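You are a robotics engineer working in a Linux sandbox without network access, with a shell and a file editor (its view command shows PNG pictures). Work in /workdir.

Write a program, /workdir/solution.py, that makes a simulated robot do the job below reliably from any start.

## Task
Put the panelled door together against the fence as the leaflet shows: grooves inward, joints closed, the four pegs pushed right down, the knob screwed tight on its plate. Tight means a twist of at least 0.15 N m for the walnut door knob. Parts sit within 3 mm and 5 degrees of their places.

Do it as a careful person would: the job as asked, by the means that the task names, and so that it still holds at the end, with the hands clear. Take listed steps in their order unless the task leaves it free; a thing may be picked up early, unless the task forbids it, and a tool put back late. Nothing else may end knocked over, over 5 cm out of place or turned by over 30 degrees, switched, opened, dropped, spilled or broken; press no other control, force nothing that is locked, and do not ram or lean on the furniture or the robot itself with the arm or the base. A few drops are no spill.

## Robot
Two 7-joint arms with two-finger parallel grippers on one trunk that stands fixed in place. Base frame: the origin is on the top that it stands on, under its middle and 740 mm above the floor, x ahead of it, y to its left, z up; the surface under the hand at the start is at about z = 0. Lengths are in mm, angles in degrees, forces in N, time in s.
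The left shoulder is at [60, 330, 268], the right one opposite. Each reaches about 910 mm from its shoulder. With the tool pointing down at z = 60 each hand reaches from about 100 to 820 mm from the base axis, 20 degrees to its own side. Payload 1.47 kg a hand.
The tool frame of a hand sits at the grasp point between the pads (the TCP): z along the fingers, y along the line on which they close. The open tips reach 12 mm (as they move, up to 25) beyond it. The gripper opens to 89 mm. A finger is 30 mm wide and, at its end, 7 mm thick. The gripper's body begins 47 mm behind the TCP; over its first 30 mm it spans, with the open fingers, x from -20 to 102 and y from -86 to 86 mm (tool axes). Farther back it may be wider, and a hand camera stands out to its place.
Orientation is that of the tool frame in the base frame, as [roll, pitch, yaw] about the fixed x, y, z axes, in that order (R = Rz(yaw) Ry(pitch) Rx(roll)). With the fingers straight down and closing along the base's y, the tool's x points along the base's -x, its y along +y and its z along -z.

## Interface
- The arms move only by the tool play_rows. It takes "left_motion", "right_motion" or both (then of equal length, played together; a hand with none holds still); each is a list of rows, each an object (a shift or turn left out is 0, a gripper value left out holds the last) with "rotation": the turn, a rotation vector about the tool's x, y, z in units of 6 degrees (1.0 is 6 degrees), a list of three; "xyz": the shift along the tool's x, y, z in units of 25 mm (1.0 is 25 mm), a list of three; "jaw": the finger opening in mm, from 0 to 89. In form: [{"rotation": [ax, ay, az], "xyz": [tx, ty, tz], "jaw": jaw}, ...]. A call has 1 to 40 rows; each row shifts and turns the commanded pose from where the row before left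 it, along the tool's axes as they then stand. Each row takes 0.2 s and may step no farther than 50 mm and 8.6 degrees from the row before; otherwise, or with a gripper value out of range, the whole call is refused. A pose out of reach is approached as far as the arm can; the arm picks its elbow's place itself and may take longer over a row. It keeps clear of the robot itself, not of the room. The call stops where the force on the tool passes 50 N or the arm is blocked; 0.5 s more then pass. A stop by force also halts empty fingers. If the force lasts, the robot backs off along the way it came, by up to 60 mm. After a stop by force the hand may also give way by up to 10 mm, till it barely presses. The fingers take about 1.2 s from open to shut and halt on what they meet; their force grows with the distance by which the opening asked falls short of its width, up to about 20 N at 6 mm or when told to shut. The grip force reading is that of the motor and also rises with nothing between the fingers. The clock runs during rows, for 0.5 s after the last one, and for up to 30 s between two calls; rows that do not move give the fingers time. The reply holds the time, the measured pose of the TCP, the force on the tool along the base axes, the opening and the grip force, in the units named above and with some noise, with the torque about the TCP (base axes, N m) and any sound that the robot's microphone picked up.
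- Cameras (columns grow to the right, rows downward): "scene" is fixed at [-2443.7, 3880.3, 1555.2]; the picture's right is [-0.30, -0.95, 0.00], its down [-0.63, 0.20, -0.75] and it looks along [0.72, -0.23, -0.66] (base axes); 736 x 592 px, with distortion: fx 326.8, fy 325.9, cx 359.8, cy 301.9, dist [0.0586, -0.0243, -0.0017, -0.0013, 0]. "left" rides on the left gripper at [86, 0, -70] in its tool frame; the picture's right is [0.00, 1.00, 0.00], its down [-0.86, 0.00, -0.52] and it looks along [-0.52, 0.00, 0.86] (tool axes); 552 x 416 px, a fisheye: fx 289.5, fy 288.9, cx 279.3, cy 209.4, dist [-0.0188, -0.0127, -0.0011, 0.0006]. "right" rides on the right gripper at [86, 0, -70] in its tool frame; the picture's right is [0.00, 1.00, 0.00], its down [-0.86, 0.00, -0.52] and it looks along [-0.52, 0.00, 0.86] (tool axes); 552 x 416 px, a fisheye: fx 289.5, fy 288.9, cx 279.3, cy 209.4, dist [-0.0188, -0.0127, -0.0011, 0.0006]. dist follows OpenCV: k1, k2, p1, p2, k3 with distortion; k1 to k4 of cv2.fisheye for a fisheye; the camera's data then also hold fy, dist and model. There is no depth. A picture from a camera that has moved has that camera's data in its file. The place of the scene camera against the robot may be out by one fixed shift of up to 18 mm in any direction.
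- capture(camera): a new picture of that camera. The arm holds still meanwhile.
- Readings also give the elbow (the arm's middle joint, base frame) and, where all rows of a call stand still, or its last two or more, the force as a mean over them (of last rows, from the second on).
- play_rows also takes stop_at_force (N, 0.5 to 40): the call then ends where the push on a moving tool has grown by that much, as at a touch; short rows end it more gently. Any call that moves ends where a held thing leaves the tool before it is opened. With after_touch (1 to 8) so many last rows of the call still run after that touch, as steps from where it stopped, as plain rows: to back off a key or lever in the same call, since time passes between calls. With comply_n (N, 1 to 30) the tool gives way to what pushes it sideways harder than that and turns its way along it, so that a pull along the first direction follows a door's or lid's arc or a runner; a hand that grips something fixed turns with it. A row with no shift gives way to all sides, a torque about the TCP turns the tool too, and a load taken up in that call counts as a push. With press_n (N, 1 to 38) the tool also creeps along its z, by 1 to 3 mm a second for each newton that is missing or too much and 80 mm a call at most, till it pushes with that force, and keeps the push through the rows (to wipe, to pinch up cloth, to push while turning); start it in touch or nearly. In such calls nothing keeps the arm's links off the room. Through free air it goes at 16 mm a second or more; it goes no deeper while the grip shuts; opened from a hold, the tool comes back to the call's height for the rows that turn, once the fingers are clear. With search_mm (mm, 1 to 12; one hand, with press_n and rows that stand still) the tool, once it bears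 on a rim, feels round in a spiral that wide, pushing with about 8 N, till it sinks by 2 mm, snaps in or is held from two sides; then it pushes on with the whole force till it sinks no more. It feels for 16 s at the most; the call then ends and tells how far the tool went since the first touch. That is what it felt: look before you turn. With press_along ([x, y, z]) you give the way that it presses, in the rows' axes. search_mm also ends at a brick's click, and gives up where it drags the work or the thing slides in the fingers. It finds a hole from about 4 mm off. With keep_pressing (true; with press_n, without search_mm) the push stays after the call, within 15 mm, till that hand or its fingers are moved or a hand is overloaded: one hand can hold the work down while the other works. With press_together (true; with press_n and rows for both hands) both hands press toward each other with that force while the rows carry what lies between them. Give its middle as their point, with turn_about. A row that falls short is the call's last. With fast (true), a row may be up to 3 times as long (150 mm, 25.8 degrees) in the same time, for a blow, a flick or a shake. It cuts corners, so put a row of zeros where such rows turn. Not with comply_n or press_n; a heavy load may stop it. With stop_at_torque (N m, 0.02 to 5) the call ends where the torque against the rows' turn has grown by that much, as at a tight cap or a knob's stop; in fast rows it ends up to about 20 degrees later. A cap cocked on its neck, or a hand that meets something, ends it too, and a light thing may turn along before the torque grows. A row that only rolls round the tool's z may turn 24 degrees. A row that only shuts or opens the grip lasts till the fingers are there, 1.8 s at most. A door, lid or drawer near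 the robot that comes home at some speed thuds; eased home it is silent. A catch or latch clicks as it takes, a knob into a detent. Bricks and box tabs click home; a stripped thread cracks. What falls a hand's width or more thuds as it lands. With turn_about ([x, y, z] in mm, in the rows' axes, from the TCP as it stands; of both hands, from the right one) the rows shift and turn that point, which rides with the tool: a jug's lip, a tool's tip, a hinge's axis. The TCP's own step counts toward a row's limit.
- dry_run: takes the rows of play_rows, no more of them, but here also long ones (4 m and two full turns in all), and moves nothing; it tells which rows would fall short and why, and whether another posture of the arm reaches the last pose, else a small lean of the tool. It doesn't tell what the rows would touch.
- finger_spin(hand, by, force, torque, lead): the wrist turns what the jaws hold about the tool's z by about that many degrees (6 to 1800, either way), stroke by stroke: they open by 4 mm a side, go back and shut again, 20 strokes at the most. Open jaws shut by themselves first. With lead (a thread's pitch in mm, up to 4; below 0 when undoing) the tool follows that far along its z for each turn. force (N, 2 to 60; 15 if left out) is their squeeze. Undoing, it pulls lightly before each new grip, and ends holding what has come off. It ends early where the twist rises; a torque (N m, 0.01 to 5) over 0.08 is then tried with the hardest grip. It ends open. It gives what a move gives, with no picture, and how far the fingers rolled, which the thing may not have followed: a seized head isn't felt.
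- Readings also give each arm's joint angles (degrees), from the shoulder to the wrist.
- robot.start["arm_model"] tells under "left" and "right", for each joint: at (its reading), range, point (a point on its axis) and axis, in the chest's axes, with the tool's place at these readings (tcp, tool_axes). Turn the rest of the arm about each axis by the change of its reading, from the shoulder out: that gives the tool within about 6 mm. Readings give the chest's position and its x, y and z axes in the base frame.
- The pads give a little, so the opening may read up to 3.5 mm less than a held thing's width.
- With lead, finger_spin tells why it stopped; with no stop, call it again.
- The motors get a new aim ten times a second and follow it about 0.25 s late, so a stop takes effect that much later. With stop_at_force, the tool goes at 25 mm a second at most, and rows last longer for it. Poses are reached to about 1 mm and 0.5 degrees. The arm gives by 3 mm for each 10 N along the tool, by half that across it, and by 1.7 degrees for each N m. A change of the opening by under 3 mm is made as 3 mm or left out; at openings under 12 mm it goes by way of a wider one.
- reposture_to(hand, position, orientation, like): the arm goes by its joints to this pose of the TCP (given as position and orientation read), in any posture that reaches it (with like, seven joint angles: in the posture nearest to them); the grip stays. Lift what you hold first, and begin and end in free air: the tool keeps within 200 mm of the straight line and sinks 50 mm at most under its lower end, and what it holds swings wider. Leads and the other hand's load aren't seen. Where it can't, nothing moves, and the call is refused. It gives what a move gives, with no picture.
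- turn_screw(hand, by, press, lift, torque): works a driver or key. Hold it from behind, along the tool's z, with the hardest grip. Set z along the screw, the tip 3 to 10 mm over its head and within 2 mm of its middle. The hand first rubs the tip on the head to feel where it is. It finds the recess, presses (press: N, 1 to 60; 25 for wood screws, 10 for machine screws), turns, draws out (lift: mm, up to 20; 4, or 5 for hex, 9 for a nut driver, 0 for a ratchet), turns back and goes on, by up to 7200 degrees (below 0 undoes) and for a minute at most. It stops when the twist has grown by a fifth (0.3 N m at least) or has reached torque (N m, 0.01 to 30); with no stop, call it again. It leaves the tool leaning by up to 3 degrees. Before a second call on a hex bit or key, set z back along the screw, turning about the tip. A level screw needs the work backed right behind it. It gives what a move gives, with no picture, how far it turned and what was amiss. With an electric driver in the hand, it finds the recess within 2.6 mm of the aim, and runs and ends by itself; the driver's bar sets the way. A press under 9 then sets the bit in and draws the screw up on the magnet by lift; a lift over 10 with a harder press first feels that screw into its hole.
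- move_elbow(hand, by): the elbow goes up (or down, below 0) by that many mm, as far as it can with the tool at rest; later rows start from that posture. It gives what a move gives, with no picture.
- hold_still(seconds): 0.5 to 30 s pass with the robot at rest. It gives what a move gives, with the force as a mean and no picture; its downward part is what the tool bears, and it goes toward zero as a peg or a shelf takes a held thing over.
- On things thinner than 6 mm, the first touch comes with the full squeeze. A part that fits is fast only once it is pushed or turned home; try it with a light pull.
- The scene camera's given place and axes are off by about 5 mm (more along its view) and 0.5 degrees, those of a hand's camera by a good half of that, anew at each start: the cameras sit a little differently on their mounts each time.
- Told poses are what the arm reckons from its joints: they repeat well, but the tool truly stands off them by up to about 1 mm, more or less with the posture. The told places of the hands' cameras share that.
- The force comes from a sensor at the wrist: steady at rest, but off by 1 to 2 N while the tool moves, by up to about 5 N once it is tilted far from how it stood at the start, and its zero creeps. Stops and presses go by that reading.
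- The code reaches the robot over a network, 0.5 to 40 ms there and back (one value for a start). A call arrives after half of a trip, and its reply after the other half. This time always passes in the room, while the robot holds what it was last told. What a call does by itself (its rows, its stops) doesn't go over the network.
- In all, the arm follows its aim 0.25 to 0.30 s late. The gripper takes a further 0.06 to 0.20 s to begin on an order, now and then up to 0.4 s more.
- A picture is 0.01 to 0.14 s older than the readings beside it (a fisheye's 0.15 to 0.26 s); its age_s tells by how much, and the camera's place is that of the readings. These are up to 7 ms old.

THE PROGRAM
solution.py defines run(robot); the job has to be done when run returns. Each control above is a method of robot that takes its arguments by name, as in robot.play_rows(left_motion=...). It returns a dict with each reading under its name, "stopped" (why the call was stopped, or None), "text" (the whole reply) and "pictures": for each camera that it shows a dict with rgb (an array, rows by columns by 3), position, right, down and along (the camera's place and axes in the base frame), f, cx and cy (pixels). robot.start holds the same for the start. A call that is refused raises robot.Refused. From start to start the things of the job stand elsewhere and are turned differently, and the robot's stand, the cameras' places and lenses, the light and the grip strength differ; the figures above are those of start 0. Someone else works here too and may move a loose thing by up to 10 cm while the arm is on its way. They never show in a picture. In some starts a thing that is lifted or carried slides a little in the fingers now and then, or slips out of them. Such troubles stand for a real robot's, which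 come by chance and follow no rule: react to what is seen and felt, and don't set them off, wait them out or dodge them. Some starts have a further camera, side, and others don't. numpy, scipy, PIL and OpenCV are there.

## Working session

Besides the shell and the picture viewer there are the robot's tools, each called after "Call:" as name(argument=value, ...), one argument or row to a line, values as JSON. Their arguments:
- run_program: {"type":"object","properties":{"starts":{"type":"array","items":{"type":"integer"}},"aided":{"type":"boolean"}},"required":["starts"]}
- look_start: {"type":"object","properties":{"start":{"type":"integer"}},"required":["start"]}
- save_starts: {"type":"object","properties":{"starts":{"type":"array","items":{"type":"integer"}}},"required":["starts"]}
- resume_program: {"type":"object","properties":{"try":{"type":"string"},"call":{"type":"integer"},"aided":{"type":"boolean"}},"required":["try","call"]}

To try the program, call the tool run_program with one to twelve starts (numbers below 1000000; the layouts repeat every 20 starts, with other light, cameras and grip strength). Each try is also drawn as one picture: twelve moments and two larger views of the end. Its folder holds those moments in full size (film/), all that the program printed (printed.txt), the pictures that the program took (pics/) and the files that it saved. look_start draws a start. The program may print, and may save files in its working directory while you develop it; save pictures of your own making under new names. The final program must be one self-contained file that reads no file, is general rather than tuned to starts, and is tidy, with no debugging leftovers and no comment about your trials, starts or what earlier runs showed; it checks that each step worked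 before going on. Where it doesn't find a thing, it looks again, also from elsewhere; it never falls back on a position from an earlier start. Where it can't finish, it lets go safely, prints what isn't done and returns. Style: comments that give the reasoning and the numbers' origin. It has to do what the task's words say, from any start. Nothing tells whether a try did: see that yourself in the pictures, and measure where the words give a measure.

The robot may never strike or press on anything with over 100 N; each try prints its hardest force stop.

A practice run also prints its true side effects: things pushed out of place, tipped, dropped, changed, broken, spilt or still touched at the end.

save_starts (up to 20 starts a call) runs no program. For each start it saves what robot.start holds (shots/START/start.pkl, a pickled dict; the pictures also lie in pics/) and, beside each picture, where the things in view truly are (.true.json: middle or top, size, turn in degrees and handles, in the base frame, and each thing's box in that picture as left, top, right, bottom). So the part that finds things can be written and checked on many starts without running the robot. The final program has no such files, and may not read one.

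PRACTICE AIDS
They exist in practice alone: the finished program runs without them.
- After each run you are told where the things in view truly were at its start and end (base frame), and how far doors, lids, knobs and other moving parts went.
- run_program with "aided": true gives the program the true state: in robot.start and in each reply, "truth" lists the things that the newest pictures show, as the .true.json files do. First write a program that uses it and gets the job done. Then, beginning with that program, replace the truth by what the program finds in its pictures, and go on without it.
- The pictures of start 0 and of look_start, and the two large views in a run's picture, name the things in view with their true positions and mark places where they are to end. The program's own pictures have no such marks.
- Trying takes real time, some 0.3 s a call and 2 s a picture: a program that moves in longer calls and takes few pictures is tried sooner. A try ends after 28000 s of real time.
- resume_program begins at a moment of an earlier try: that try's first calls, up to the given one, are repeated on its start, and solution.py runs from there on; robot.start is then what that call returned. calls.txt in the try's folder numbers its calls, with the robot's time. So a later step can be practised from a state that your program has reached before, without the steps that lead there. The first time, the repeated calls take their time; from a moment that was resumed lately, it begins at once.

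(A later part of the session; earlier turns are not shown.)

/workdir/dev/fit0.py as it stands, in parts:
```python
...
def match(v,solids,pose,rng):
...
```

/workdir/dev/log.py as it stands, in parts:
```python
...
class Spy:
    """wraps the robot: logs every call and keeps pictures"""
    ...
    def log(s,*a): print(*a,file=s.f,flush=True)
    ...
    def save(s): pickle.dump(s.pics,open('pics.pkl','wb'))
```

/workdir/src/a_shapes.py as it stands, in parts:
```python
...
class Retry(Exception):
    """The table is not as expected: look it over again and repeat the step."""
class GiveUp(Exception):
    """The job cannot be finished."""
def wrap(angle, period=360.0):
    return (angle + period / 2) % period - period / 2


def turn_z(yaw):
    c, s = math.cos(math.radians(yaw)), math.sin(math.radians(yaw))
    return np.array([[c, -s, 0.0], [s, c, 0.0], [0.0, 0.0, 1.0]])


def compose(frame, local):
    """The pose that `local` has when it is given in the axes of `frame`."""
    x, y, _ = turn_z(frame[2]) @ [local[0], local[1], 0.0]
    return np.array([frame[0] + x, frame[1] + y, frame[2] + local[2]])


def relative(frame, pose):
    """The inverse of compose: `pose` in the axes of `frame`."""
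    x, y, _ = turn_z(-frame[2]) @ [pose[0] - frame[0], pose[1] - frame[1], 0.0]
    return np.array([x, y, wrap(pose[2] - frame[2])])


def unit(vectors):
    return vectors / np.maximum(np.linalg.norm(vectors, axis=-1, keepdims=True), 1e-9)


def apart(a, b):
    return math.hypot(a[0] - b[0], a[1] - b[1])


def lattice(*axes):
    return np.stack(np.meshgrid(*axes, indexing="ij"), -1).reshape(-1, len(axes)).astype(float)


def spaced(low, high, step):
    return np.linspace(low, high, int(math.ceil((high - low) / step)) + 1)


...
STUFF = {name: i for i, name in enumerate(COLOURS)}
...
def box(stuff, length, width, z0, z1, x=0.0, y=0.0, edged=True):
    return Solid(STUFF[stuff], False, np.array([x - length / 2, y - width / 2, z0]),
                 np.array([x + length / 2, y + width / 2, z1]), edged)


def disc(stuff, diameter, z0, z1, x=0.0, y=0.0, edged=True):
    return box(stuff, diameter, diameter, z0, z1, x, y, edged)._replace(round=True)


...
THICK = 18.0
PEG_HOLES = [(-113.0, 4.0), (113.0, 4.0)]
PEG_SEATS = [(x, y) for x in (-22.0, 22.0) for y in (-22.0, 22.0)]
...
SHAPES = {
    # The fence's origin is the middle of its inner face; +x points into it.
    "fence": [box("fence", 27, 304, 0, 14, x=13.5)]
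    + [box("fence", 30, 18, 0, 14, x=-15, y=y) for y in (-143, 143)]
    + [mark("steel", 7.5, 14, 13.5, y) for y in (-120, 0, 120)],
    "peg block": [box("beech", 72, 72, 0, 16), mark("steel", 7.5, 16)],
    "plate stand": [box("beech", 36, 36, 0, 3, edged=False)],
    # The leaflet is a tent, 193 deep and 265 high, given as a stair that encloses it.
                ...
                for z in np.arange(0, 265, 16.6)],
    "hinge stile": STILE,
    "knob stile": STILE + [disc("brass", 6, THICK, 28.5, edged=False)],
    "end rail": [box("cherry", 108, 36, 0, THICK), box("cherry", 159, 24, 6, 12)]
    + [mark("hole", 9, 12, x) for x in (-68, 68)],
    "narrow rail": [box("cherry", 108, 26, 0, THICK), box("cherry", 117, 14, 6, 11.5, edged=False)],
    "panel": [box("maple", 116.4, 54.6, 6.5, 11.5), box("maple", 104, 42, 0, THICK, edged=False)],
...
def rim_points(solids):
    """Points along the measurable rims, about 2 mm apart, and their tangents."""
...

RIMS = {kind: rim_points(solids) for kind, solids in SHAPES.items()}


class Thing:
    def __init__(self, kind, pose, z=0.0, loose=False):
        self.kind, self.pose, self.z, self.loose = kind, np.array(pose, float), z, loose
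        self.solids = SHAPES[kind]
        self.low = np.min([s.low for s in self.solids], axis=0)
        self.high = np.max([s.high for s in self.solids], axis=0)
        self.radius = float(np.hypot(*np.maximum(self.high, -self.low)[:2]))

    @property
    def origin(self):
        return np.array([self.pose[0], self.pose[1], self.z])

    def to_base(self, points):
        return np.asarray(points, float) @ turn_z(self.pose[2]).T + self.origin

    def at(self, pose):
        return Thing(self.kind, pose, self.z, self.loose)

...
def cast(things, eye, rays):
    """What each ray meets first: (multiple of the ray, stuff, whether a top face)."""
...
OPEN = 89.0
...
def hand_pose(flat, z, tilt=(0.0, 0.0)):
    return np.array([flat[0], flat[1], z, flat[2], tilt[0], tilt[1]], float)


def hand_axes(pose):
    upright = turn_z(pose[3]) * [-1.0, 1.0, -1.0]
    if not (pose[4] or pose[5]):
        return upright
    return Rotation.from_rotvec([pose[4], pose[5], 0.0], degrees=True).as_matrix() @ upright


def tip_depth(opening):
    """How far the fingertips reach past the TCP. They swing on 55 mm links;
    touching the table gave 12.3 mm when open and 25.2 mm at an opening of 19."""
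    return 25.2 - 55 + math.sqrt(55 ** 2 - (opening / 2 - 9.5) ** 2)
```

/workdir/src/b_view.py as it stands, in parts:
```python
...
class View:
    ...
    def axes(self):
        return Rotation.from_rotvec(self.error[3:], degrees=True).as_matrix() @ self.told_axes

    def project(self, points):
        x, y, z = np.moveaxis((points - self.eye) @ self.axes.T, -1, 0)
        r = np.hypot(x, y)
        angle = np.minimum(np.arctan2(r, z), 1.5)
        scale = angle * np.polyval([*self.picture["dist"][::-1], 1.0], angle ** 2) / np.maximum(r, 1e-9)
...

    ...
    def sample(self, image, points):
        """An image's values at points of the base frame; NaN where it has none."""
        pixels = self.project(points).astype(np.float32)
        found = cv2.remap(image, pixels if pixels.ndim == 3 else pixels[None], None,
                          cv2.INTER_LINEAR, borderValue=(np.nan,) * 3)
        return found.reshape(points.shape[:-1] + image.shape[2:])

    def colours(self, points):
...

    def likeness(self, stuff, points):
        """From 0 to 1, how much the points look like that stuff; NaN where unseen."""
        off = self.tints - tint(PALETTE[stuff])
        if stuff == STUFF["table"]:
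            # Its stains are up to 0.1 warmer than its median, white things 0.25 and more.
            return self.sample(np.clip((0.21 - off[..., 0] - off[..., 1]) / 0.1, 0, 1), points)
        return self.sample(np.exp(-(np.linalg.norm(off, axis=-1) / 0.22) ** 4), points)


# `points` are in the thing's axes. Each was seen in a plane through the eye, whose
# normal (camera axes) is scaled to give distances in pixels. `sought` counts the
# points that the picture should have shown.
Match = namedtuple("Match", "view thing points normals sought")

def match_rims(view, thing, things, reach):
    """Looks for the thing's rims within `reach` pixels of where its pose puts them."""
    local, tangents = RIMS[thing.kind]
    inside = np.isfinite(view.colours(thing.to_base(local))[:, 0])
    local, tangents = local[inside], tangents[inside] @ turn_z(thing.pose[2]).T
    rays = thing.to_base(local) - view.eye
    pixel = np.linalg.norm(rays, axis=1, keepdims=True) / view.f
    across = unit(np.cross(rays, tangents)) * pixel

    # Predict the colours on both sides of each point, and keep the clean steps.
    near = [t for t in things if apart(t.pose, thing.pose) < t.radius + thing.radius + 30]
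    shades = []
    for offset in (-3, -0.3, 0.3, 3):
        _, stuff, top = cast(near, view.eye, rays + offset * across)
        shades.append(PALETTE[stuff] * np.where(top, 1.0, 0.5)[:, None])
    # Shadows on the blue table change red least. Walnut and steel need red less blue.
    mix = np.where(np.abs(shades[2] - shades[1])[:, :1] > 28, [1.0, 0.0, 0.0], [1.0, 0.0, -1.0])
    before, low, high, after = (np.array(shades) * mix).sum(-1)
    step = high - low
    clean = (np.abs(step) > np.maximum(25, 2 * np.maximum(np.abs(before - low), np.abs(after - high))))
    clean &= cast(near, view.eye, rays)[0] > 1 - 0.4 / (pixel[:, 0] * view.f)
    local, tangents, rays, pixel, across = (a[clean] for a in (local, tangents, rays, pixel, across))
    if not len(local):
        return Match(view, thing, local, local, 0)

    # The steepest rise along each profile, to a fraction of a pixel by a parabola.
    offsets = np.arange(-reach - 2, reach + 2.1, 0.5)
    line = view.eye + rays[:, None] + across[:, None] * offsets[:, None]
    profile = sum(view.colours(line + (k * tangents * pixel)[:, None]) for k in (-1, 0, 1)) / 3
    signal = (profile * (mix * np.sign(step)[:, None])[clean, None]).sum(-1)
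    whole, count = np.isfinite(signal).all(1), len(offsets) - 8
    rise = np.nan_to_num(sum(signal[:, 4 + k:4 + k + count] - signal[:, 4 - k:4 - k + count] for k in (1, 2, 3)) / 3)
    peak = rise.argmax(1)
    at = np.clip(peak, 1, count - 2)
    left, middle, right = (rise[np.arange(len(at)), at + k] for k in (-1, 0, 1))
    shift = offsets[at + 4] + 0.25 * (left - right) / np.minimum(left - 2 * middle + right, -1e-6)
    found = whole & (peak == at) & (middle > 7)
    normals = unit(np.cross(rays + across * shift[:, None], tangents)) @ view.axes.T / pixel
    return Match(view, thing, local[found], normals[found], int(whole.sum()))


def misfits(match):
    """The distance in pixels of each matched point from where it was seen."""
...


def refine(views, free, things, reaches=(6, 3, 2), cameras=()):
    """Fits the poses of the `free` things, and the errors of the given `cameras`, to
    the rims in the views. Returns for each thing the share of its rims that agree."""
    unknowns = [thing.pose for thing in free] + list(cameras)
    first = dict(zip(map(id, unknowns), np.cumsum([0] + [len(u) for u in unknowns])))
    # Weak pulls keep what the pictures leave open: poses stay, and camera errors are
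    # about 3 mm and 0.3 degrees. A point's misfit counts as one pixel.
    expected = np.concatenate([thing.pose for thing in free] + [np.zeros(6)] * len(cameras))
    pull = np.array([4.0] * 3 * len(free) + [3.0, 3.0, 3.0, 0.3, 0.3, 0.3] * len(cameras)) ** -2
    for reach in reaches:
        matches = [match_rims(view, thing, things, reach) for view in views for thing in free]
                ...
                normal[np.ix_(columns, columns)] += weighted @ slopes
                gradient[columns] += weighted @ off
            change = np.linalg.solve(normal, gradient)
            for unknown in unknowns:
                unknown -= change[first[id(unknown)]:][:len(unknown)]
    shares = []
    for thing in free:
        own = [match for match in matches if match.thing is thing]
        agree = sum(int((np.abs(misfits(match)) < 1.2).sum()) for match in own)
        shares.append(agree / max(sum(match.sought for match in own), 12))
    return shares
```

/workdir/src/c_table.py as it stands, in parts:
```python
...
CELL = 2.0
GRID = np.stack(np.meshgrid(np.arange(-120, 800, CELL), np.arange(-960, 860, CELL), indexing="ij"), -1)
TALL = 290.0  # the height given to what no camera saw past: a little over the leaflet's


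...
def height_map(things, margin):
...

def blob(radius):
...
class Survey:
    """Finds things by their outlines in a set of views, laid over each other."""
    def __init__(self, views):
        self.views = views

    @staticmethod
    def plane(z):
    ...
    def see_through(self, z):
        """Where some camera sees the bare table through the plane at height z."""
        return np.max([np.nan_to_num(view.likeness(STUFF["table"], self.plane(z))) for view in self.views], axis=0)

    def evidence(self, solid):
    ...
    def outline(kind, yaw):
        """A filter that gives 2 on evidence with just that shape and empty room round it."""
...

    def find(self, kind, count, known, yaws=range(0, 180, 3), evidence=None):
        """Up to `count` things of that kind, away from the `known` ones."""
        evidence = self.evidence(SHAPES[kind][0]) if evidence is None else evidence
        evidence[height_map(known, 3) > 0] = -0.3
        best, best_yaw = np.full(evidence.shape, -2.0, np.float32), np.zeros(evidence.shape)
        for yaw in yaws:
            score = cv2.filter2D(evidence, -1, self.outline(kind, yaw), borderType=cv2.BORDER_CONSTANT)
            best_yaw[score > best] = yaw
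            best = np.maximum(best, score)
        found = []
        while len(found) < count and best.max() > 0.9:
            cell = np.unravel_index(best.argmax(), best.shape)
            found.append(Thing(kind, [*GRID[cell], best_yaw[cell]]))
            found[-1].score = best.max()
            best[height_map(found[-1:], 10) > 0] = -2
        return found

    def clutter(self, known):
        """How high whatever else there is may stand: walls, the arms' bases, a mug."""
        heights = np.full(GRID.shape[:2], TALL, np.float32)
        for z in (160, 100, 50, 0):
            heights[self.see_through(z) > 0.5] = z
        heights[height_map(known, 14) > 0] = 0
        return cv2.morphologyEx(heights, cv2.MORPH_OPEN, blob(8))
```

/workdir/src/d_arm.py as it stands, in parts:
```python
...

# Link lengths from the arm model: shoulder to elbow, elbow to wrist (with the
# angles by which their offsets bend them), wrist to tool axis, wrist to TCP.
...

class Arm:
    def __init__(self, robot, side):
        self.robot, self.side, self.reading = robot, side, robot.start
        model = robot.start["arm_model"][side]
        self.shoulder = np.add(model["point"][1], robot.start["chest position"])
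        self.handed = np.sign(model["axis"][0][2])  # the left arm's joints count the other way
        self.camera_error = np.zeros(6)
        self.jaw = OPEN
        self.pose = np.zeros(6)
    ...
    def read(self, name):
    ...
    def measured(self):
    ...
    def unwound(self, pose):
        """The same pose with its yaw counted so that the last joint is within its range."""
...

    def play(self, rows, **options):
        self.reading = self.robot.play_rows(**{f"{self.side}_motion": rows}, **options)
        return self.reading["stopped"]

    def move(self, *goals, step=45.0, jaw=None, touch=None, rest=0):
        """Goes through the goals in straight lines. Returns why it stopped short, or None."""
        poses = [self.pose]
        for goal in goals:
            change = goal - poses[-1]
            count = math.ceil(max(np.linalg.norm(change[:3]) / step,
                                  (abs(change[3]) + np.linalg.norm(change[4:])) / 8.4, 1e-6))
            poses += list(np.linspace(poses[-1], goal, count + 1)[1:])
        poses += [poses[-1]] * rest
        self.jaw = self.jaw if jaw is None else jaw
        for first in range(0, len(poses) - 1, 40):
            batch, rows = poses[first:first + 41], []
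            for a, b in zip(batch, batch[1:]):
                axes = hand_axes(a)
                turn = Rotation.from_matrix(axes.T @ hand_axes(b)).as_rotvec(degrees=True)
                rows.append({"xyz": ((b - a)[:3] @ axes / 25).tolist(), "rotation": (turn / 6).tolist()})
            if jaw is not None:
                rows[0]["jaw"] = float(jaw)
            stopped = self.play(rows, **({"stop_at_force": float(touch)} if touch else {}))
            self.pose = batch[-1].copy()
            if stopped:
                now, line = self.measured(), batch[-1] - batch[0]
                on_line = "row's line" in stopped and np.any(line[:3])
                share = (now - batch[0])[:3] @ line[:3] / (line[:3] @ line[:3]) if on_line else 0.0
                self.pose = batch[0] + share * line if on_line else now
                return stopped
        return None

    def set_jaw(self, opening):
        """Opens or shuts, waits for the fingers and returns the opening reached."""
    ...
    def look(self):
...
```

View /workdir/v/a.png

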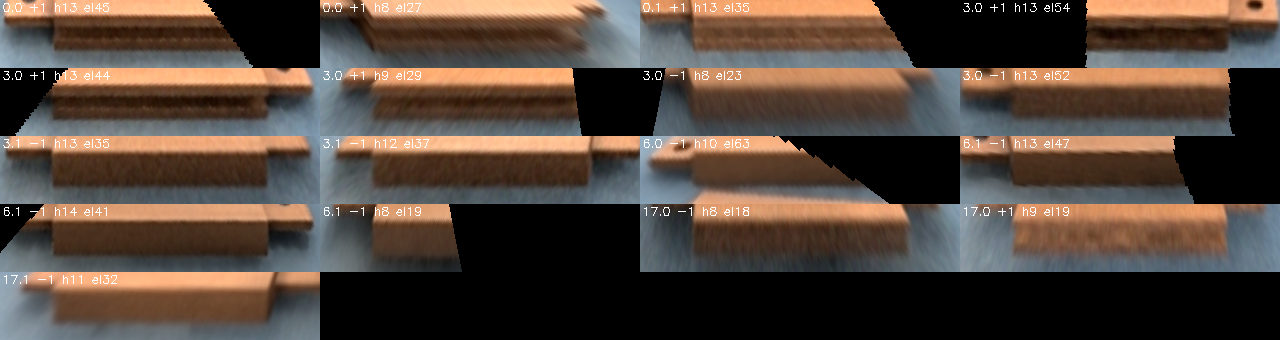

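```bash
cd /workdir && python3 - <<'E'
s=open('src/b_view.py').read()
s=s.replace('''# `points` are in the thing's axes. Each was seen in a plane through the eye, whose
# normal (camera axes) is scaled to give distances in pixels. `sought` counts the
# points that the picture should have shown.
Match = namedtuple("Match", "view thing points normals sought")''','''# `points` are in the thing's axes. Each was seen in a plane through the eye, whose
# normal (camera axes) is scaled to give distances in pixels. `endwise` marks those
# that fix the thing along its length; `sought` is the same for all that should show.
Match = namedtuple("Match", "view thing points normals endwise sought")''')
s=s.replace('''    local, tangents = local[inside], tangents[inside] @ turn_z(thing.pose[2]).T
''','''    endwise = np.abs(tangents[inside, 1]) > 0.7
    local, tangents = local[inside], tangents[inside] @ turn_z(thing.pose[2]).T
''')
s=s.replace('''    local, tangents, rays, pixel, across = (a[clean] for a in (local, tangents, rays, pixel, across))
    if not len(local):
        return Match(view, thing, local, local, 0)
''','''    local, endwise, tangents, rays, pixel, across = (
        values[clean] for values in (local, endwise, tangents, rays, pixel, across))
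    if not len(local):
        return Match(view, thing, local, local, endwise, endwise)
''')
s=s.replace("normals[found], int(whole.sum()))","normals[found], endwise[found], endwise[whole])")
s=s.replace('''    the rims in the views. Returns for each thing the share of its rims that agree."""''','''    the rims in the views. Returns for each thing the share of its rims that agree:
    of its sides or of its ends, whichever is less."""''')
a=s.index("        agree = sum("); b=s.index("    return shares")
s=s[:a]+'''        agree = np.concatenate([match.endwise[np.abs(misfits(match)) < 1.2] for match in own])
        sought = np.concatenate([match.sought for match in own])
        shares.append(min((agree == end).sum() / max((sought == end).sum(), 6) for end in (False, True)))
'''+s[b:]
s=s.replace('''            # Its stains are up to 0.1 warmer than its median, white things 0.25 and more.
            return self.sample(np.clip((0.21 - off[..., 0] - off[..., 1]) / 0.1, 0, 1), points)''','''            # Its stains are up to 0.1 warmer than its median, white things 0.25 and more.
            blue = np.clip((0.21 - off[..., 0] - off[..., 1]) / 0.1, 0, 1)
            return self.sample(blue * (np.abs(off[..., 2] + 0.08) < 0.2), points)''')
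s=s.replace('''        pixels = self.project(points).astype(np.float32)
''','''        if not points.size:
            return np.zeros(points.shape[:-1] + image.shape[2:])
        pixels = self.project(points).astype(np.float32)
''')
open('src/b_view.py','w').write(s)

s=open('src/c_table.py').read()
s=s.replace('''TALL = 290.0  # the height given to what no camera saw past: a little over the leaflet's
''','''TALL = 999.0  # the height given to what no camera saw past
''')
a=s.index("    def find("); b=s.index("    def clutter(")
s=s[:a]+'''    def find(self, kind, count, known, yaws=range(0, 180, 3)):
        """Up to `count` things of that kind, away from the `known` ones. True ones
        score 1.3 to 1.9, one kind in the outline of another under 1."""
        found = []
        if count:
            evidence = self.evidence(SHAPES[kind][0])
            evidence[height_map(known, 3) > 0] = -0.3
            scores, best_yaws = self.scores(kind, evidence, yaws)
        while len(found) < count and scores.max() > 1.0:
            cell = np.unravel_index(scores.argmax(), scores.shape)
            found.append(Thing(kind, [*GRID[cell], best_yaws[cell]]))
            scores[height_map(found[-1:], 10) > 0] = -2
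        return found

    def find_leaflet(self, fence):
        """It stands behind the fence, and is known by the table that it hides."""
        scores, yaws = self.scores("leaflet", 1 - 2 * self.see_through(0), fence.pose[2] + np.arange(-12, 13))
        scores[np.linalg.norm(GRID - compose(fence.pose, [100, 0, 0])[:2], axis=-1) > 220] = -2
        cell = np.unravel_index(scores.argmax(), scores.shape)
        return [Thing("leaflet", [*GRID[cell], yaws[cell]])] if scores[cell] > 0.6 else []

    def scores(self, kind, evidence, yaws):
        best, best_yaws = np.full(evidence.shape, -2.0, np.float32), np.zeros(evidence.shape)
        for yaw in yaws:
            score = cv2.filter2D(evidence, -1, self.outline(kind, yaw), borderType=cv2.BORDER_CONSTANT)
            best_yaws[score > best] = yaw
            best = np.maximum(best, score)
        return best, best_yaws

'''+s[b:]
s=s.replace('''        self.views = views

''','''        self.views, self.bare = views, {}

''')
s=s.replace('''        return np.max([np.nan_to_num(view.likeness(STUFF["table"], self.plane(z))) for view in self.views], axis=0)
''','''        if z not in self.bare:
            each = [view.likeness(STUFF["table"], self.plane(z)) for view in self.views]
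            self.bare[z] = np.nan_to_num(each).max(0).astype(np.float32)
        return self.bare[z]
''')
s=s.rstrip('\n')+'''


class Room:
    """Tells where a hand or a thing has `margin` mm to spare on all sides."""

    def __init__(self, clutter, things, margin):
        self.heights = np.maximum(cv2.dilate(clutter, blob(margin + 4)), height_map(things, margin))

    def free(self, points):
        cells = np.clip((points[..., :2] - GRID[0, 0]) / CELL + 0.5, 0, np.array(GRID.shape[:2]) - 1).astype(int)
        heights = self.heights[cells[..., 0], cells[..., 1]]
        return not np.any((heights > 0) & (points[..., 2] < heights + 1))

    def takes(self, thing):
        return self.free(thing.to_base(thing.underside))

    def passes(self, points, poses):
        """Whether points, given in the tool's axes, are free at all these poses of the hand."""
        return all(self.free(points @ hand_axes(pose).T + pose[:3]) for pose in poses)


'''
open('src/c_table.py','w').write(s)

s=open('src/a_shapes.py').read()
s=s.replace('''class Thing:
    def __init__(self, kind, pose, z=0.0, loose=False):
        self.kind, self.pose, self.z, self.loose = kind, np.array(pose, float), z, loose
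        self.solids = SHAPES[kind]
        self.low = np.min([s.low for s in self.solids], axis=0)
        self.high = np.max([s.high for s in self.solids], axis=0)
        self.radius = float(np.hypot(*np.maximum(self.high, -self.low)[:2]))
''','''UNDERSIDES = {kind: np.vstack([lattice(spaced(s.low[0], s.high[0], 5), spaced(s.low[1], s.high[1], 5), s.low[2:])
                               for s in solids]) for kind, solids in SHAPES.items()}


class Thing:
    def __init__(self, kind, pose, z=0.0):
        self.kind, self.pose, self.z = kind, np.array(pose, float), z
        self.solids, self.underside = SHAPES[kind], UNDERSIDES[kind]
        self.radius = float(np.hypot(*np.abs(self.underside[:, :2]).max(0)))
''').replace("RIMS = {kind: rim_points(solids) for kind, solids in SHAPES.items()}\n\n\n","RIMS = {kind: rim_points(solids) for kind, solids in SHAPES.items()}\n")
s=s.replace('''    def at(self, pose):
        return Thing(self.kind, pose, self.z, self.loose)''','''    def at(self, pose, z=0.0):
        return Thing(self.kind, pose, z)''')
s=s.replace('''"plate stand": [box("beech", 36, 36, 0, 3, edged=False)],''','''"plate stand": [box("beech", 36, 36, 0, 4), disc("beech", 5, 4, 16, edged=False)],''')
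s=s.rstrip('\n')+'''


def hand_points(opening):
    """The hand's underside in the tool's axes, from the gripper's given sizes."""
    tip, inner = tip_depth(opening), opening / 2
    half = np.vstack([
        lattice(spaced(-15, 15, 4), [inner, inner + 3.5, inner + 7], [tip]),  # fingertip
        lattice(spaced(-15, 15, 4), [inner + 10], [tip - 15]),  # the finger thickens upward
        lattice(spaced(-15, 15, 6), spaced(inner, inner + 42, 6), [tip - 33]),  # its links
        lattice(spaced(-40, 108, 10), spaced(0, 45, 10), [-47])])  # body and camera
    return np.vstack([half, half * [1, -1, 1]])


def raised(pose, by):
    return pose + [0, 0, by, 0, 0, 0]


def between(poses, step=8.0):
    """Poses along straight legs, so that no point of the hand moves over `step` mm."""
    path = [poses[0]]
    for a, b in zip(poses, poses[1:]):
        length = np.linalg.norm((b - a)[:3]) + 2 * np.linalg.norm((b - a)[3:])
        path += list(np.linspace(a, b, math.ceil(length / step) + 1)[1:])
    return path


'''
open('src/a_shapes.py','w').write(s)

s=open('src/d_arm.py').read()
a=s.index("# Link lengths"); b=s.index("class Arm:")
s=s[:a]+'''# From the arm model: the wrist lies 247 mm behind the TCP and 76 mm off the tool's
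# axis, and the elbow's range puts it 148 to 640 mm from the shoulder. Past a roll of
# 138 degrees the controller swings the elbow far out, toward the walls.
HAND_LENGTH, WRIST_OFFSET, WRIST_RANGE, ROLL_RANGE = 247.0, 76.0, (156.0, 632.0), 128.0


'''+s[b:]
s=s.replace('''    def play(self''','''    def reaches(self, pose, slack=0.0):
        back = -hand_axes(pose)[:, 2]
        wrist = pose[:3] + HAND_LENGTH * back - self.shoulder
        outward = unit(wrist * [1, 1, 0])
        span = np.linalg.norm(wrist - WRIST_OFFSET * unit(outward - back * (outward @ back)))
        return WRIST_RANGE[0] - slack < span < WRIST_RANGE[1] + slack and abs(self.roll(pose)) < ROLL_RANGE + slack

    def play(self''')
s=s.replace('''        for goal in goals:
            change = goal - poses[-1]
            count = math.ceil(max(np.linalg.norm(change[:3]) / step,
                                  (abs(change[3]) + np.linalg.norm(change[4:])) / 8.4, 1e-6))
            poses += list(np.linspace(poses[-1], goal, count + 1)[1:])
        poses += [poses[-1]] * rest
''','''        for goal in goals:
            change = goal - poses[-1]
            count = math.ceil(max(np.linalg.norm(change[:3]) / step,
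                                  (abs(change[3]) + np.linalg.norm(change[4:])) / 8.4) - 1e-6)
            if count and len(poses) > 1:
                poses.append(poses[-1])  # a still row, lest the lagging arm cut the corner
            poses += list(np.linspace(poses[-1], goal, count + 1)[1:])
        poses += [poses[-1]] * max(rest, len(poses) == 1)
''')
open('src/d_arm.py','w').write(s)
E
cat > src/e_bench.py <<'E'
# --------------------------------------------------------------------------
# The bench: what is known of the table, and how to look at it and get about on it
# --------------------------------------------------------------------------

HOVER = 50.0  # fingertips this high clear all parts, the pegs in their block (42) included
OVERVIEW_Z, PARKED_Z = 320.0, 430.0  # both over the leaflet
# Viewpoints [x, y, yaw] in the fence's axes that between them see every corner.
OVERVIEW = {"right": [(-50, -440, 190), (-30, -440, 280), (-50, 0, 180), (-120, -140, 100)],
            "left": [(-50, 290, 180), (-20, 340, 70)]}
PARTS = {"hinge stile": 1, "knob stile": 1, "end rail": 2, "narrow rail": 2, "panel": 3, "knob": 1}


class Bench:
    def __init__(self, robot):
        self.robot = robot
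        self.arms = self.right, self.left = Arm(robot, "right"), Arm(robot, "left")
        self.fixed, self.built, self.loose = {}, [], []
        self.clutter, self.working, self.held = None, None, None

    @property
    def things(self):
        return [*self.fixed.values(), *self.built, *self.loose]

    @property
    def fence(self):
        return self.fixed["fence"].pose

    def room(self, margin, without=None):
        return Room(self.clutter, [thing for thing in self.things if thing is not without], margin)

    # ---- getting about

    @staticmethod
    def station(arm, outward, z):
        """A pose 300 mm from the shoulder, turned by `outward` degrees to the arm's own side."""
        bearing = outward * np.sign(arm.shoulder[1])
        return arm.unwound(hand_pose(compose([*arm.shoulder[:2], bearing], [300, 0, 180]), z))

    def fly(self, arm, pose):
        """A straight move above everything on the table."""
        if arm.move(pose, rest=2):
            raise Retry("the arm was stopped in the air")

    def rise(self, arm):
        if arm.pose[2] < OVERVIEW_Z - 1:
            self.travel(arm, self.station(arm, -25, OVERVIEW_Z))

    def park(self, arm):
        self.rise(arm)
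        self.fly(arm, self.station(arm, 15, PARKED_Z))

    def use(self, arm):
        """One arm works at a time; the other waits high up on its own side."""
        if self.working is not arm:
            if self.working:
                self.park(self.working)
            self.working = arm

    def routes(self, arm, goal):
        """Ways to the goal, the low and short ones first: a thing that slips should not fall far."""
        start = arm.pose
        for z in min(start[2], goal[2]) + np.array([0, 20, 65, 150, 270]):
            a, b = raised(start, z - start[2]), raised(goal, z - goal[2])
            yield [a, b, goal]
            for radius in (380, 300, 480):
                # Draw in (or out) along the line from the shoulder, swing round there, and go on.
                c, d = (np.array([*(arm.shoulder[:2] + radius * unit(p[:2] - arm.shoulder[:2])), *p[2:]])
                        for p in (a, b))
                middle = (c + d) / 2
                middle[:2] = arm.shoulder[:2] + radius * unit(middle[:2] - arm.shoulder[:2])
                yield from ([a, middle, b, goal], [a, c, middle, d, b, goal])

    def travel(self, arm, goal, jaw=None):
        """Takes the hand, and what it holds, to the goal clear of everything."""
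        self.use(arm)
        if arm.pose[2] > OVERVIEW_Z + 1:
            self.fly(arm, self.station(arm, -25, OVERVIEW_Z))
        goal = arm.unwound(goal)
        points = hand_points(max(arm.read("opening"), jaw or 0.0))
        if self.held:
            points = np.vstack([points, (self.held.to_base(self.held.underside) - arm.pose[:3]) @ hand_axes(arm.pose)])
        for margin in (6, 0):
            room = self.room(margin, self.held)
            for route in self.routes(arm, goal) if room.passes(points, [arm.pose, goal]) or not margin else ():
                path = between([arm.pose, *route])[1:]
                if all(arm.reaches(pose, 7) for pose in path[::2]) and room.passes(points, path):
                    return self.follow(arm, route, jaw=jaw, rest=2)
        raise Retry("no clear way for the hand")

    def follow(self, arm, route, **options):
        """Moves, and keeps account of where the held thing goes."""
        before = arm.pose
        stopped = arm.move(*route, **options)
        if self.held:
            self.held.pose = compose(arm.pose[[0, 1, 3]], relative(before[[0, 1, 3]], self.held.pose))
            self.held.z += arm.pose[2] - before[2]
        if stopped and not options.get("touch"):
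            raise Retry(f"the move was stopped: {stopped}")
        return stopped

    def reachable(self, poses, opening, arms=None):
        """The (arm, pose) pairs, of these poses, at which a hand can be and has room."""
        room, points = self.room(3), hand_points(opening)
        for arm, pose in itertools.product(arms or self.arms, poses):
            if arm.reaches(arm.unwound(pose)) and room.passes(points, [pose]):
                yield arm, arm.unwound(pose)

    # ---- looking

    def survey(self):
        """Finds all things anew, from more places for as long as one is missing."""
        views = []
        for shift in ([0, 0, 0], [-50, 60, -40], [-30, -50, 40]):
            views += self.overview(np.array(shift))
            missing = self.identify(views) if "fence" in self.fixed else ["fence"]
            if not missing:
                return views
        raise GiveUp("cannot find: " + ", ".join(missing))

    def overview(self, shift):
        def view_from(arm, flat):
            self.use(arm)
            self.rise(arm)
            pose = hand_pose(flat, OVERVIEW_Z)
            roll = arm.roll(pose)
            pose[3] += roll - np.clip(roll, 5 - ROLL_RANGE, ROLL_RANGE - 5)
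            arm.jaw == OPEN or arm.set_jaw(OPEN)
            self.fly(arm, pose)
            return arm.look()

        # The first view, of the middle of the table, shows the fence; the others go by it.
        views = [view_from(self.right, shift + [400, -170, 180])]
        if "fence" not in self.fixed:
            self.fixed.update((t.kind, t) for t in Survey(views).find("fence", 1, [], range(-12, 13, 2)))
        if "fence" in self.fixed:
            for arm in self.arms:
                views += [view_from(arm, compose(self.fence, shift + flat)) for flat in OVERVIEW[arm.side]]
        return views

    def identify(self, views):
        """Brings the list of things up to date and returns the names of those not found."""
        survey, self.loose = Survey(views), []
        wanted = dict(PARTS)
        for thing in self.built:
            wanted[thing.kind] = wanted.get(thing.kind, 0) - 1
        if "leaflet" not in self.fixed:
            self.fixed.update((t.kind, t) for t in survey.find_leaflet(self.fixed["fence"]))
        # Large outlines first, because the smaller ones would also fit into them.
        stiles = survey.find("hinge stile", wanted["hinge stile"] + wanted["knob stile"], self.things)
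        self.loose += stiles
        for kind in ("end rail", "narrow rail", "panel"):
            self.loose += survey.find(kind, wanted[kind], self.things)
        for kind in ("peg block", "plate stand"):
            if kind not in self.fixed:
                self.fixed.update((kind, t) for t in survey.find(kind, 1, self.things, range(-45, 45, 3)))
        self.loose += survey.find("knob", wanted["knob"], self.things, [0])
        self.clutter = survey.clutter(self.things)

        fresh = not self.right.camera_error.any()
        fitted = self.loose + [t for t in self.fixed.values() if fresh and t.kind != "leaflet"]
        shares = refine(views, fitted, self.things, (6, 4, 3, 2), [arm.camera_error for arm in self.arms if fresh])
        self.loose = [thing for thing, share in zip(self.loose, shares) if share > 0.6]
        self.tell_stiles(views, [stile for stile in stiles if stile in self.loose], wanted["hinge stile"])
        self.find_fittings(survey)
        kinds = [thing.kind for thing in self.loose]
        return ([kind for kind in PARTS if kinds.count(kind) < wanted[kind]]
                + [kind for kind in ("peg block", "plate stand") if kind not in self.fixed])

    def looks_like(self, views, stuff, thing, points):
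        """How much points on a thing look like that stuff, over all views that show them."""
        values = np.array([view.likeness(STUFF[stuff], thing.to_base(points)) for view in views])
        return float(np.nansum(values) / max(np.isfinite(values).sum(), 1))

    def tell_stiles(self, views, stiles, hinge_wanted):
        """The peg holes lie toward the groove, and the hinges on the far side of the hinge stile."""
        holes = np.array([(x, y + 1, THICK) for x, y in PEG_HOLES])
        hinges = lattice([-80, -70, -60, 60, 70, 80], [-12.5], [THICK])
        for stile in stiles:
            if self.looks_like(views, "cherry", stile, holes) > self.looks_like(views, "cherry", stile, holes * [1, -1, 1]):
                stile.pose[2] += 180
        stiles.sort(key=lambda stile: self.looks_like(views, "cherry", stile, hinges))
        for stile in stiles[hinge_wanted:]:
            self.loose[self.loose.index(stile)] = Thing("knob stile", stile.pose)

    def find_fittings(self, survey):
        if "peg block" in self.fixed and "plate stand" in self.fixed:
            block = self.fixed["peg block"]
            self.loose += [Thing("peg", compose(block.pose, [*seat, 0]), 4.0) for seat in PEG_SEATS]
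            self.loose.append(Thing("plate", self.fixed["plate stand"].pose, 10.0))

    def calibrate(self, views):
        """Close views with the hand turned three ways tell a camera's shift from its tilt."""
        for arm, anchor in ((self.left, compose(self.fixed["peg block"].pose, [0, 0, 0]) - [35, 0, 0]),
                            (self.right, compose(self.fence, [-110, 0, 0]))):
            for roll in (-110, 0, 110):
                pose = hand_pose([*anchor[:2], arm.bearing(anchor) + 180 - roll], 130)
                for _, pose in self.reachable([pose], OPEN, [arm]):
                    self.travel(arm, pose)
                    views.append(arm.look())
        fitted = [thing for thing in self.things if thing.kind not in ("leaflet", "peg", "plate")]
        refine(views, fitted, self.things, (4, 3, 2), [arm.camera_error for arm in self.arms])

    def measure(self, arm, thing, others=()):
        """Takes a picture and corrects the thing's pose, and the others' if they show."""
        view, free = arm.look(), [thing, *others]
        before = [each.pose.copy() for each in free]
        for reaches in ((7, 3, 2), (24, 12, 6, 3, 2)):
            shares = refine([view], free, self.things, reaches)
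            for each, pose, share in zip(free, before, shares):
                if share < 0.6:
                    each.pose[:] = pose
            if shares[0] >= 0.6:
                return view
        raise Retry(f"the {thing.kind} is not where it was")


E
cat > src/f_handling.py <<'E'
# --------------------------------------------------------------------------
# Handling: picking up, laying down, dragging and pushing
# --------------------------------------------------------------------------

# How a kind is held: the width between the pads, the height of the fingertips over
# its foot, and how far off its middle it may be taken without tipping in the fingers.
Hold = namedtuple("Hold", "width tips offsets")
HOLDS = {"hinge stile": Hold(36, 3, (0, 25, -25, 50, -50)), "knob stile": Hold(36, 3, (0, 25, -25, 50, -50)),
         "end rail": Hold(36, 3, (0, 18, -18, 35, -35)), "narrow rail": Hold(26, 3, (0, 18, -18, 35, -35)),
         "panel": Hold(55, 2.5, (0, 18, -18, 35, -35)), "knob": Hold(28, 11, (0,)),
         "plate": Hold(26, 0.7, (0,)), "peg": Hold(8, 24, (0,))}
# The hand is `offset` along the thing and turned by `turn` against it.
Grip = namedtuple("Grip", "arm offset turn")
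CLEARANCE = 10.0  # the fingers come down this much wider than the thing
LIFT = 32.0  # over the highest loose thing, the knob stile's stud


def grip_pose(thing, grip, hold=None):
    hold = hold or HOLDS[thing.kind]
    flat = compose(thing.pose, [grip.offset, 0, grip.turn])
    return grip.arm.unwound(hand_pose(flat, thing.z + hold.tips + tip_depth(hold.width)))


def hovering(pose, opening):
    return raised(pose, max(HOVER + tip_depth(opening) - pose[2], 25))


class Handling(Bench):
    def grips(self, thing, room):
        """The grips that reach the thing where it lies, the best first."""
        hold = HOLDS[thing.kind]
        points, found = hand_points(hold.width + CLEARANCE), []
        turns = range(0, 360, 30 if thing.solids[0].round else 180)
        for offset, arm, turn in itertools.product(hold.offsets, self.arms, turns):
            pose = grip_pose(thing, Grip(arm, offset, turn))
            if arm.reaches(pose) and arm.reaches(hovering(pose, hold.width)) and room.passes(points, [pose]):
                found.append(Grip(arm, offset, turn))
        return found

    def spots(self, thing, room, near, keep_off):
        """Free places for the thing, the least way from the poses `near` first."""
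        places = lattice(np.arange(-330, 200, 30), np.arange(-570, 571, 30), [0])
        places = sorted((compose(self.fence, place) for place in places),
                        key=lambda place: sum(apart(place, pose) for pose in near))
        for place, yaw in itertools.product(places, (0, 180, 90, 270, 45, 135, 225, 315)):
            spot = thing.at(place + [0, 0, yaw])
            if room.takes(spot) and not (keep_off and keep_off.heights(spot.to_base(spot.underside), 12).any()):
                yield spot

    def plan(self, thing, goals, keep_off=None):
        """The next move toward one of the goals: (grip, where to), or None if no grip is
        to be had. Without goals, any place will do that is off the area `keep_off`."""
        for margin, spacing in ((5, 22), (1, 22), (1, 12)):
            room = self.room(margin, thing)
            here = self.grips(thing, room)
            there = {goal: self.grips(goal, room) for goal in goals}
            direct = [(grip, goal) for grip in here for goal in goals if grip in there[goal]]
            if direct:
                return min(direct, key=lambda way: self.effort(thing, *way))
            onward = {grip for grips in there.values() for grip in grips}
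            if here and (onward or not goals) and (margin == 1 or not goals):
                near = [thing.pose] + [goal.pose for goal in goals[:1]]
                for spot in self.spots(thing, self.room(spacing, thing), near, keep_off):
                    grips = self.grips(spot, room)
                    common = [grip for grip in here if grip in grips]
                    if common and (not goals or onward.intersection(grips)):
                        return min(((grip, spot) for grip in common), key=lambda way: self.effort(thing, *way))
        return None

    def effort(self, thing, grip, goal):
        """Prefers a grip at the middle, the arm already at work, and little turning."""
        rolls = [abs(grip.arm.roll(grip_pose(each, grip))) for each in (thing, goal)]
        turning = abs(grip_pose(thing, grip)[3] - grip_pose(goal, grip)[3])
        return 4 * abs(grip.offset) + 60 * (grip.arm is not self.working) + 0.5 * max(rolls) + 0.3 * turning

    def fetch(self, thing, goals, keep_off=None):
        """Gets the thing into a hand that can take it to one of the goals, by way of the
        table where one grip does not serve for both ends. Returns (grip, goal)."""
        for _ in range(5):
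            way = self.plan(thing, goals, keep_off)
            if way is None:
                self.drag(thing)
                continue
            grip, goal = self.take(thing, way[0]), way[1]
            if goal in goals or not goals:
                return grip, goal
            self.lay(thing, grip, goal)
        raise Retry(f"cannot get hold of the {thing.kind}")

    def bring(self, thing, goals, keep_off=None):
        self.lay(thing, *self.fetch(thing, goals, keep_off))

    def seize(self, thing, grip, hold=None):
        """Comes down round the thing from above it and shuts."""
        arm, hold = grip.arm, hold or HOLDS[thing.kind]
        pose = grip_pose(thing, grip, hold)
        self.travel(arm, hovering(pose, hold.width), hold.width + CLEARANCE)
        self.follow(arm, [raised(pose, thing.solids[0].high[2] - hold.tips + 6)])
        if arm.move(pose, step=5, touch=8):
            raise Retry(f"the fingers came down on something at the {thing.kind}")
        arm.set_jaw(0)
        self.check_hold(arm, thing, hold)
        # The pads centre the thing and turn it with them; only its lengthwise place is its own.
        hand = arm.measured()[[0, 1, 3]]
        along = relative(hand, thing.pose)[0]
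        thing.pose, self.held = compose(arm.pose[[0, 1, 3]], [along, 0, -grip.turn]), thing
        return grip._replace(offset=-along * math.cos(math.radians(grip.turn))) if not thing.solids[0].round else grip

    def check_hold(self, arm, thing, hold=None):
        width = (hold or HOLDS[thing.kind]).width
        if not width - 4.5 < arm.read("opening") < width + 2:  # the pads give by up to 3.5 mm
            raise Retry(f"the {thing.kind} is not in the fingers")

    def take(self, thing, grip):
        arm, hold = grip.arm, HOLDS[thing.kind]
        self.travel(arm, hovering(grip_pose(thing, grip), hold.width), hold.width + CLEARANCE)
        self.measure(arm, thing)
        grip = self.seize(thing, grip)
        self.follow(arm, [raised(arm.pose, LIFT)], step=16)
        self.check_hold(arm, thing)
        return grip

    def lay(self, thing, grip, goal):
        arm, pose = grip.arm, grip_pose(goal, grip)
        self.travel(arm, raised(pose, LIFT))
        self.check_hold(arm, thing)
        self.follow(arm, [raised(pose, -0.3)], step=5, touch=10)
        if arm.measured()[2] > pose[2] + 10:
            raise Retry(f"something is in the way of the {thing.kind}")
        thing.z = goal.z
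        self.release(arm)
        self.measure(arm, thing)

    def release(self, arm, wider=CLEARANCE):
        """Opens a little and goes straight up."""
        self.held = None
        opening = arm.set_jaw(min(arm.read("opening") + 1.5 + wider, OPEN))
        self.follow(arm, [hovering(arm.pose, opening)], step=25, rest=2)

    @staticmethod
    def pressing(arm, flat, z, roll):
        """The pose that puts the tips of the shut fingers on a point, leaning them toward
        the shoulder as far as the reach demands; None if 35 degrees are not enough."""
        bearing = arm.bearing(flat)
        for lean in range(0, 36, 5):
            pose = hand_pose([*flat[:2], bearing + 180 - roll], z, lean * turn_z(bearing)[:2, 1])
            tips = lattice([-15, 15], [-7, 7], [tip_depth(0)]) @ hand_axes(pose).T
            pose[:3] -= tips[tips[:, 2] < tips[:, 2].min() + 0.1].mean(0)
            if arm.reaches(pose, -6) and arm.reaches(raised(pose, LIFT), -6):
                return pose
        return None

    def drag(self, thing):
        """Draws a thing that cannot be gripped where it lies (too near a shoulder or a
        neighbour) into the open, with the shut fingers pressing on its top."""
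        tight, wide, points = self.room(0, thing), self.room(6, thing), hand_points(0)
        top = thing.z + max(solid.high[2] for solid in thing.solids[:2])
        spot = compose(thing.pose, [22 * (thing.kind == "knob stile"), 0, 0])  # beside the stud
        for length, heading in itertools.product(range(20, 200, 15), range(0, 360, 15)):
            shift = turn_z(heading)[:, 0] * length
            if not all(tight.takes(thing.at(thing.pose + shift * s)) for s in spaced(8 / length, 1, 5 / length)):
                continue
            if not all(self.grips(thing.at(thing.pose + shift * s), wide) for s in (1, 1 - 10 / length)):
                continue
            for arm, roll in itertools.product(sorted(self.arms, key=lambda a: apart(a.shoulder, spot)), (90, -90, 0)):
                start = self.pressing(arm, spot, top, roll)
                path = [] if start is None else between([start, start + [*shift, 0, 0, 0]])
                if path and all(map(arm.reaches, path)) and tight.passes(points, path):
                    return self.drag_along(arm, thing, start, shift)
        raise Retry(f"the {thing.kind} is hemmed in")

    def drag_along(self, arm, thing, start, shift):
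        above, before = raised(start, LIFT), thing.pose.copy()
        upright = arm.unwound(hand_pose(start[[0, 1, 3]] + shift, HOVER + tip_depth(0)))
        self.travel(arm, upright, 0)
        self.follow(arm, [above], rest=2)
        self.measure(arm, thing)
        start = start + [*(thing.pose - before)[:2], 0, 0, 0, 0]
        # 2.5 mm past the touch, the arm's give makes about 8 N.
        if arm.move(raised(start, -2.5), step=4, touch=20):
            raise Retry(f"the fingers came down on something at the {thing.kind}")
        arm.move(arm.pose + [*shift, 0, 0, 0], step=8, touch=20)
        thing.pose[:2] += (arm.pose - start)[:2]
        self.follow(arm, [raised(arm.pose, LIFT), upright], rest=2)
        self.measure(arm, thing)

    def push(self, contact, distance, force, spread):
        """Pushes from the point `contact` ([x, y, heading]) on for `distance` mm, or till the
        force is reached. The edges of the fingers, `spread` apart, are upright and keep the
        thing square; where there is no room for that, the back of a finger does it."""
        for turn, opening, depth in ((180, spread, 15), (0, spread, 15), (90, 0, 9), (270, 0, 9)):
            start, end = (hand_pose(compose(contact, [s - depth, 0, turn]), 3 + tip_depth(opening))
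                          for s in (-4, distance))
            for arm in self.arms:
                start, end = arm.unwound(start), arm.unwound(end)
                if arm.reaches(start) and arm.reaches(end) and self.clear_of_tall(opening, end):
                    self.travel(arm, hovering(start, opening), opening)
                    if arm.move(start, step=5, touch=8):
                        raise Retry("the fingers came down on something")
                    arm.move(end, step=1.5, touch=force, rest=2)
                    self.follow(arm, [start, hovering(start, opening)], step=25, rest=2)
                    return arm
        raise Retry("no hand can push there")

    def clear_of_tall(self, opening, pose):
        leaflet = [thing for thing in self.things if thing.kind == "leaflet"]
        return Room(self.clutter, leaflet, 2).passes(hand_points(opening), [pose])


E
cat > src/g_door.py <<'E'
# --------------------------------------------------------------------------
# The door, in the leaflet's order
# --------------------------------------------------------------------------

# Places in the fence's axes. They follow from the parts' sizes: stiles 36 wide, rails
# 108 between the shoulders, and three equal openings of 46 between the rails.
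PLACES = [("hinge stile", (-18, 0, 90)), ("end rail", (-90, 113, 180)), ("panel", (-90, 72, 0)),
          ("narrow rail", (-90, 36, 0)), ("panel", (-90, 0, 0)), ("narrow rail", (-90, -36, 0)),
          ("panel", (-90, -72, 0)), ("end rail", (-90, -113, 0)), ("knob stile", (-162, 0, -90))]
# The room that the door and the fingers need while it is put together.
SHAPES["site"] = [box("table", 240, 335, 0, THICK, x=-120, y=-12.5, edged=False)]
UNDERSIDES["site"] = lattice([-240, 0], [-180, 155], [0])


class Door(Handling):
    @property
    def frame(self):
        """The door's own axes: the fence's, shifted by the hinge stile's play between its arms."""
        if not self.built:
            return self.fence
        return compose(self.fence, [0, relative(self.fence, self.built[0].pose)[1], 0])

    def place(self, number, dx=0.0, dy=0.0):
        return compose(self.frame, np.add(PLACES[number][1], [dx, dy, 0]))

    def misplacement(self, number, part):
        """How far the part is from its place, in the fence's axes."""
        off = relative(self.frame, part.pose) - PLACES[number][1]
        return np.array([off[0], off[1], wrap(off[2], 180)])

    def choose(self, kind):
        """Of equal parts, one that lies on the site, else the nearest one that can be gripped."""
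        site = Thing("site", self.fence)
        return min((thing for thing in self.loose if thing.kind == kind), key=lambda thing: (
            not site.heights(thing.to_base(thing.underside)).any(),
            not self.grips(thing, self.room(1, thing)), apart(thing.pose, self.fence)))

    def clear_site(self, but):
        site = Thing("site", self.fence)
        for thing in list(self.loose):
            if thing is not but and site.heights(thing.to_base(thing.underside)).any():
                self.bring(thing, [], site)

    def find_groove(self, rail):
        """An end rail's groove shows as a dark band, but only from well to the side."""
        darkness = {}
        for side in (1, -1):
            # The camera 140 mm to the side and as high, looking across the rail or along it.
            poses = [hand_pose(compose(compose(rail.pose, [along, 140 * side, 90 * side + turn]), [-86, 0, 180]), 72)
                     for turn in (0, 30, -30, 60, -60) for along in (0, 40, -40)]
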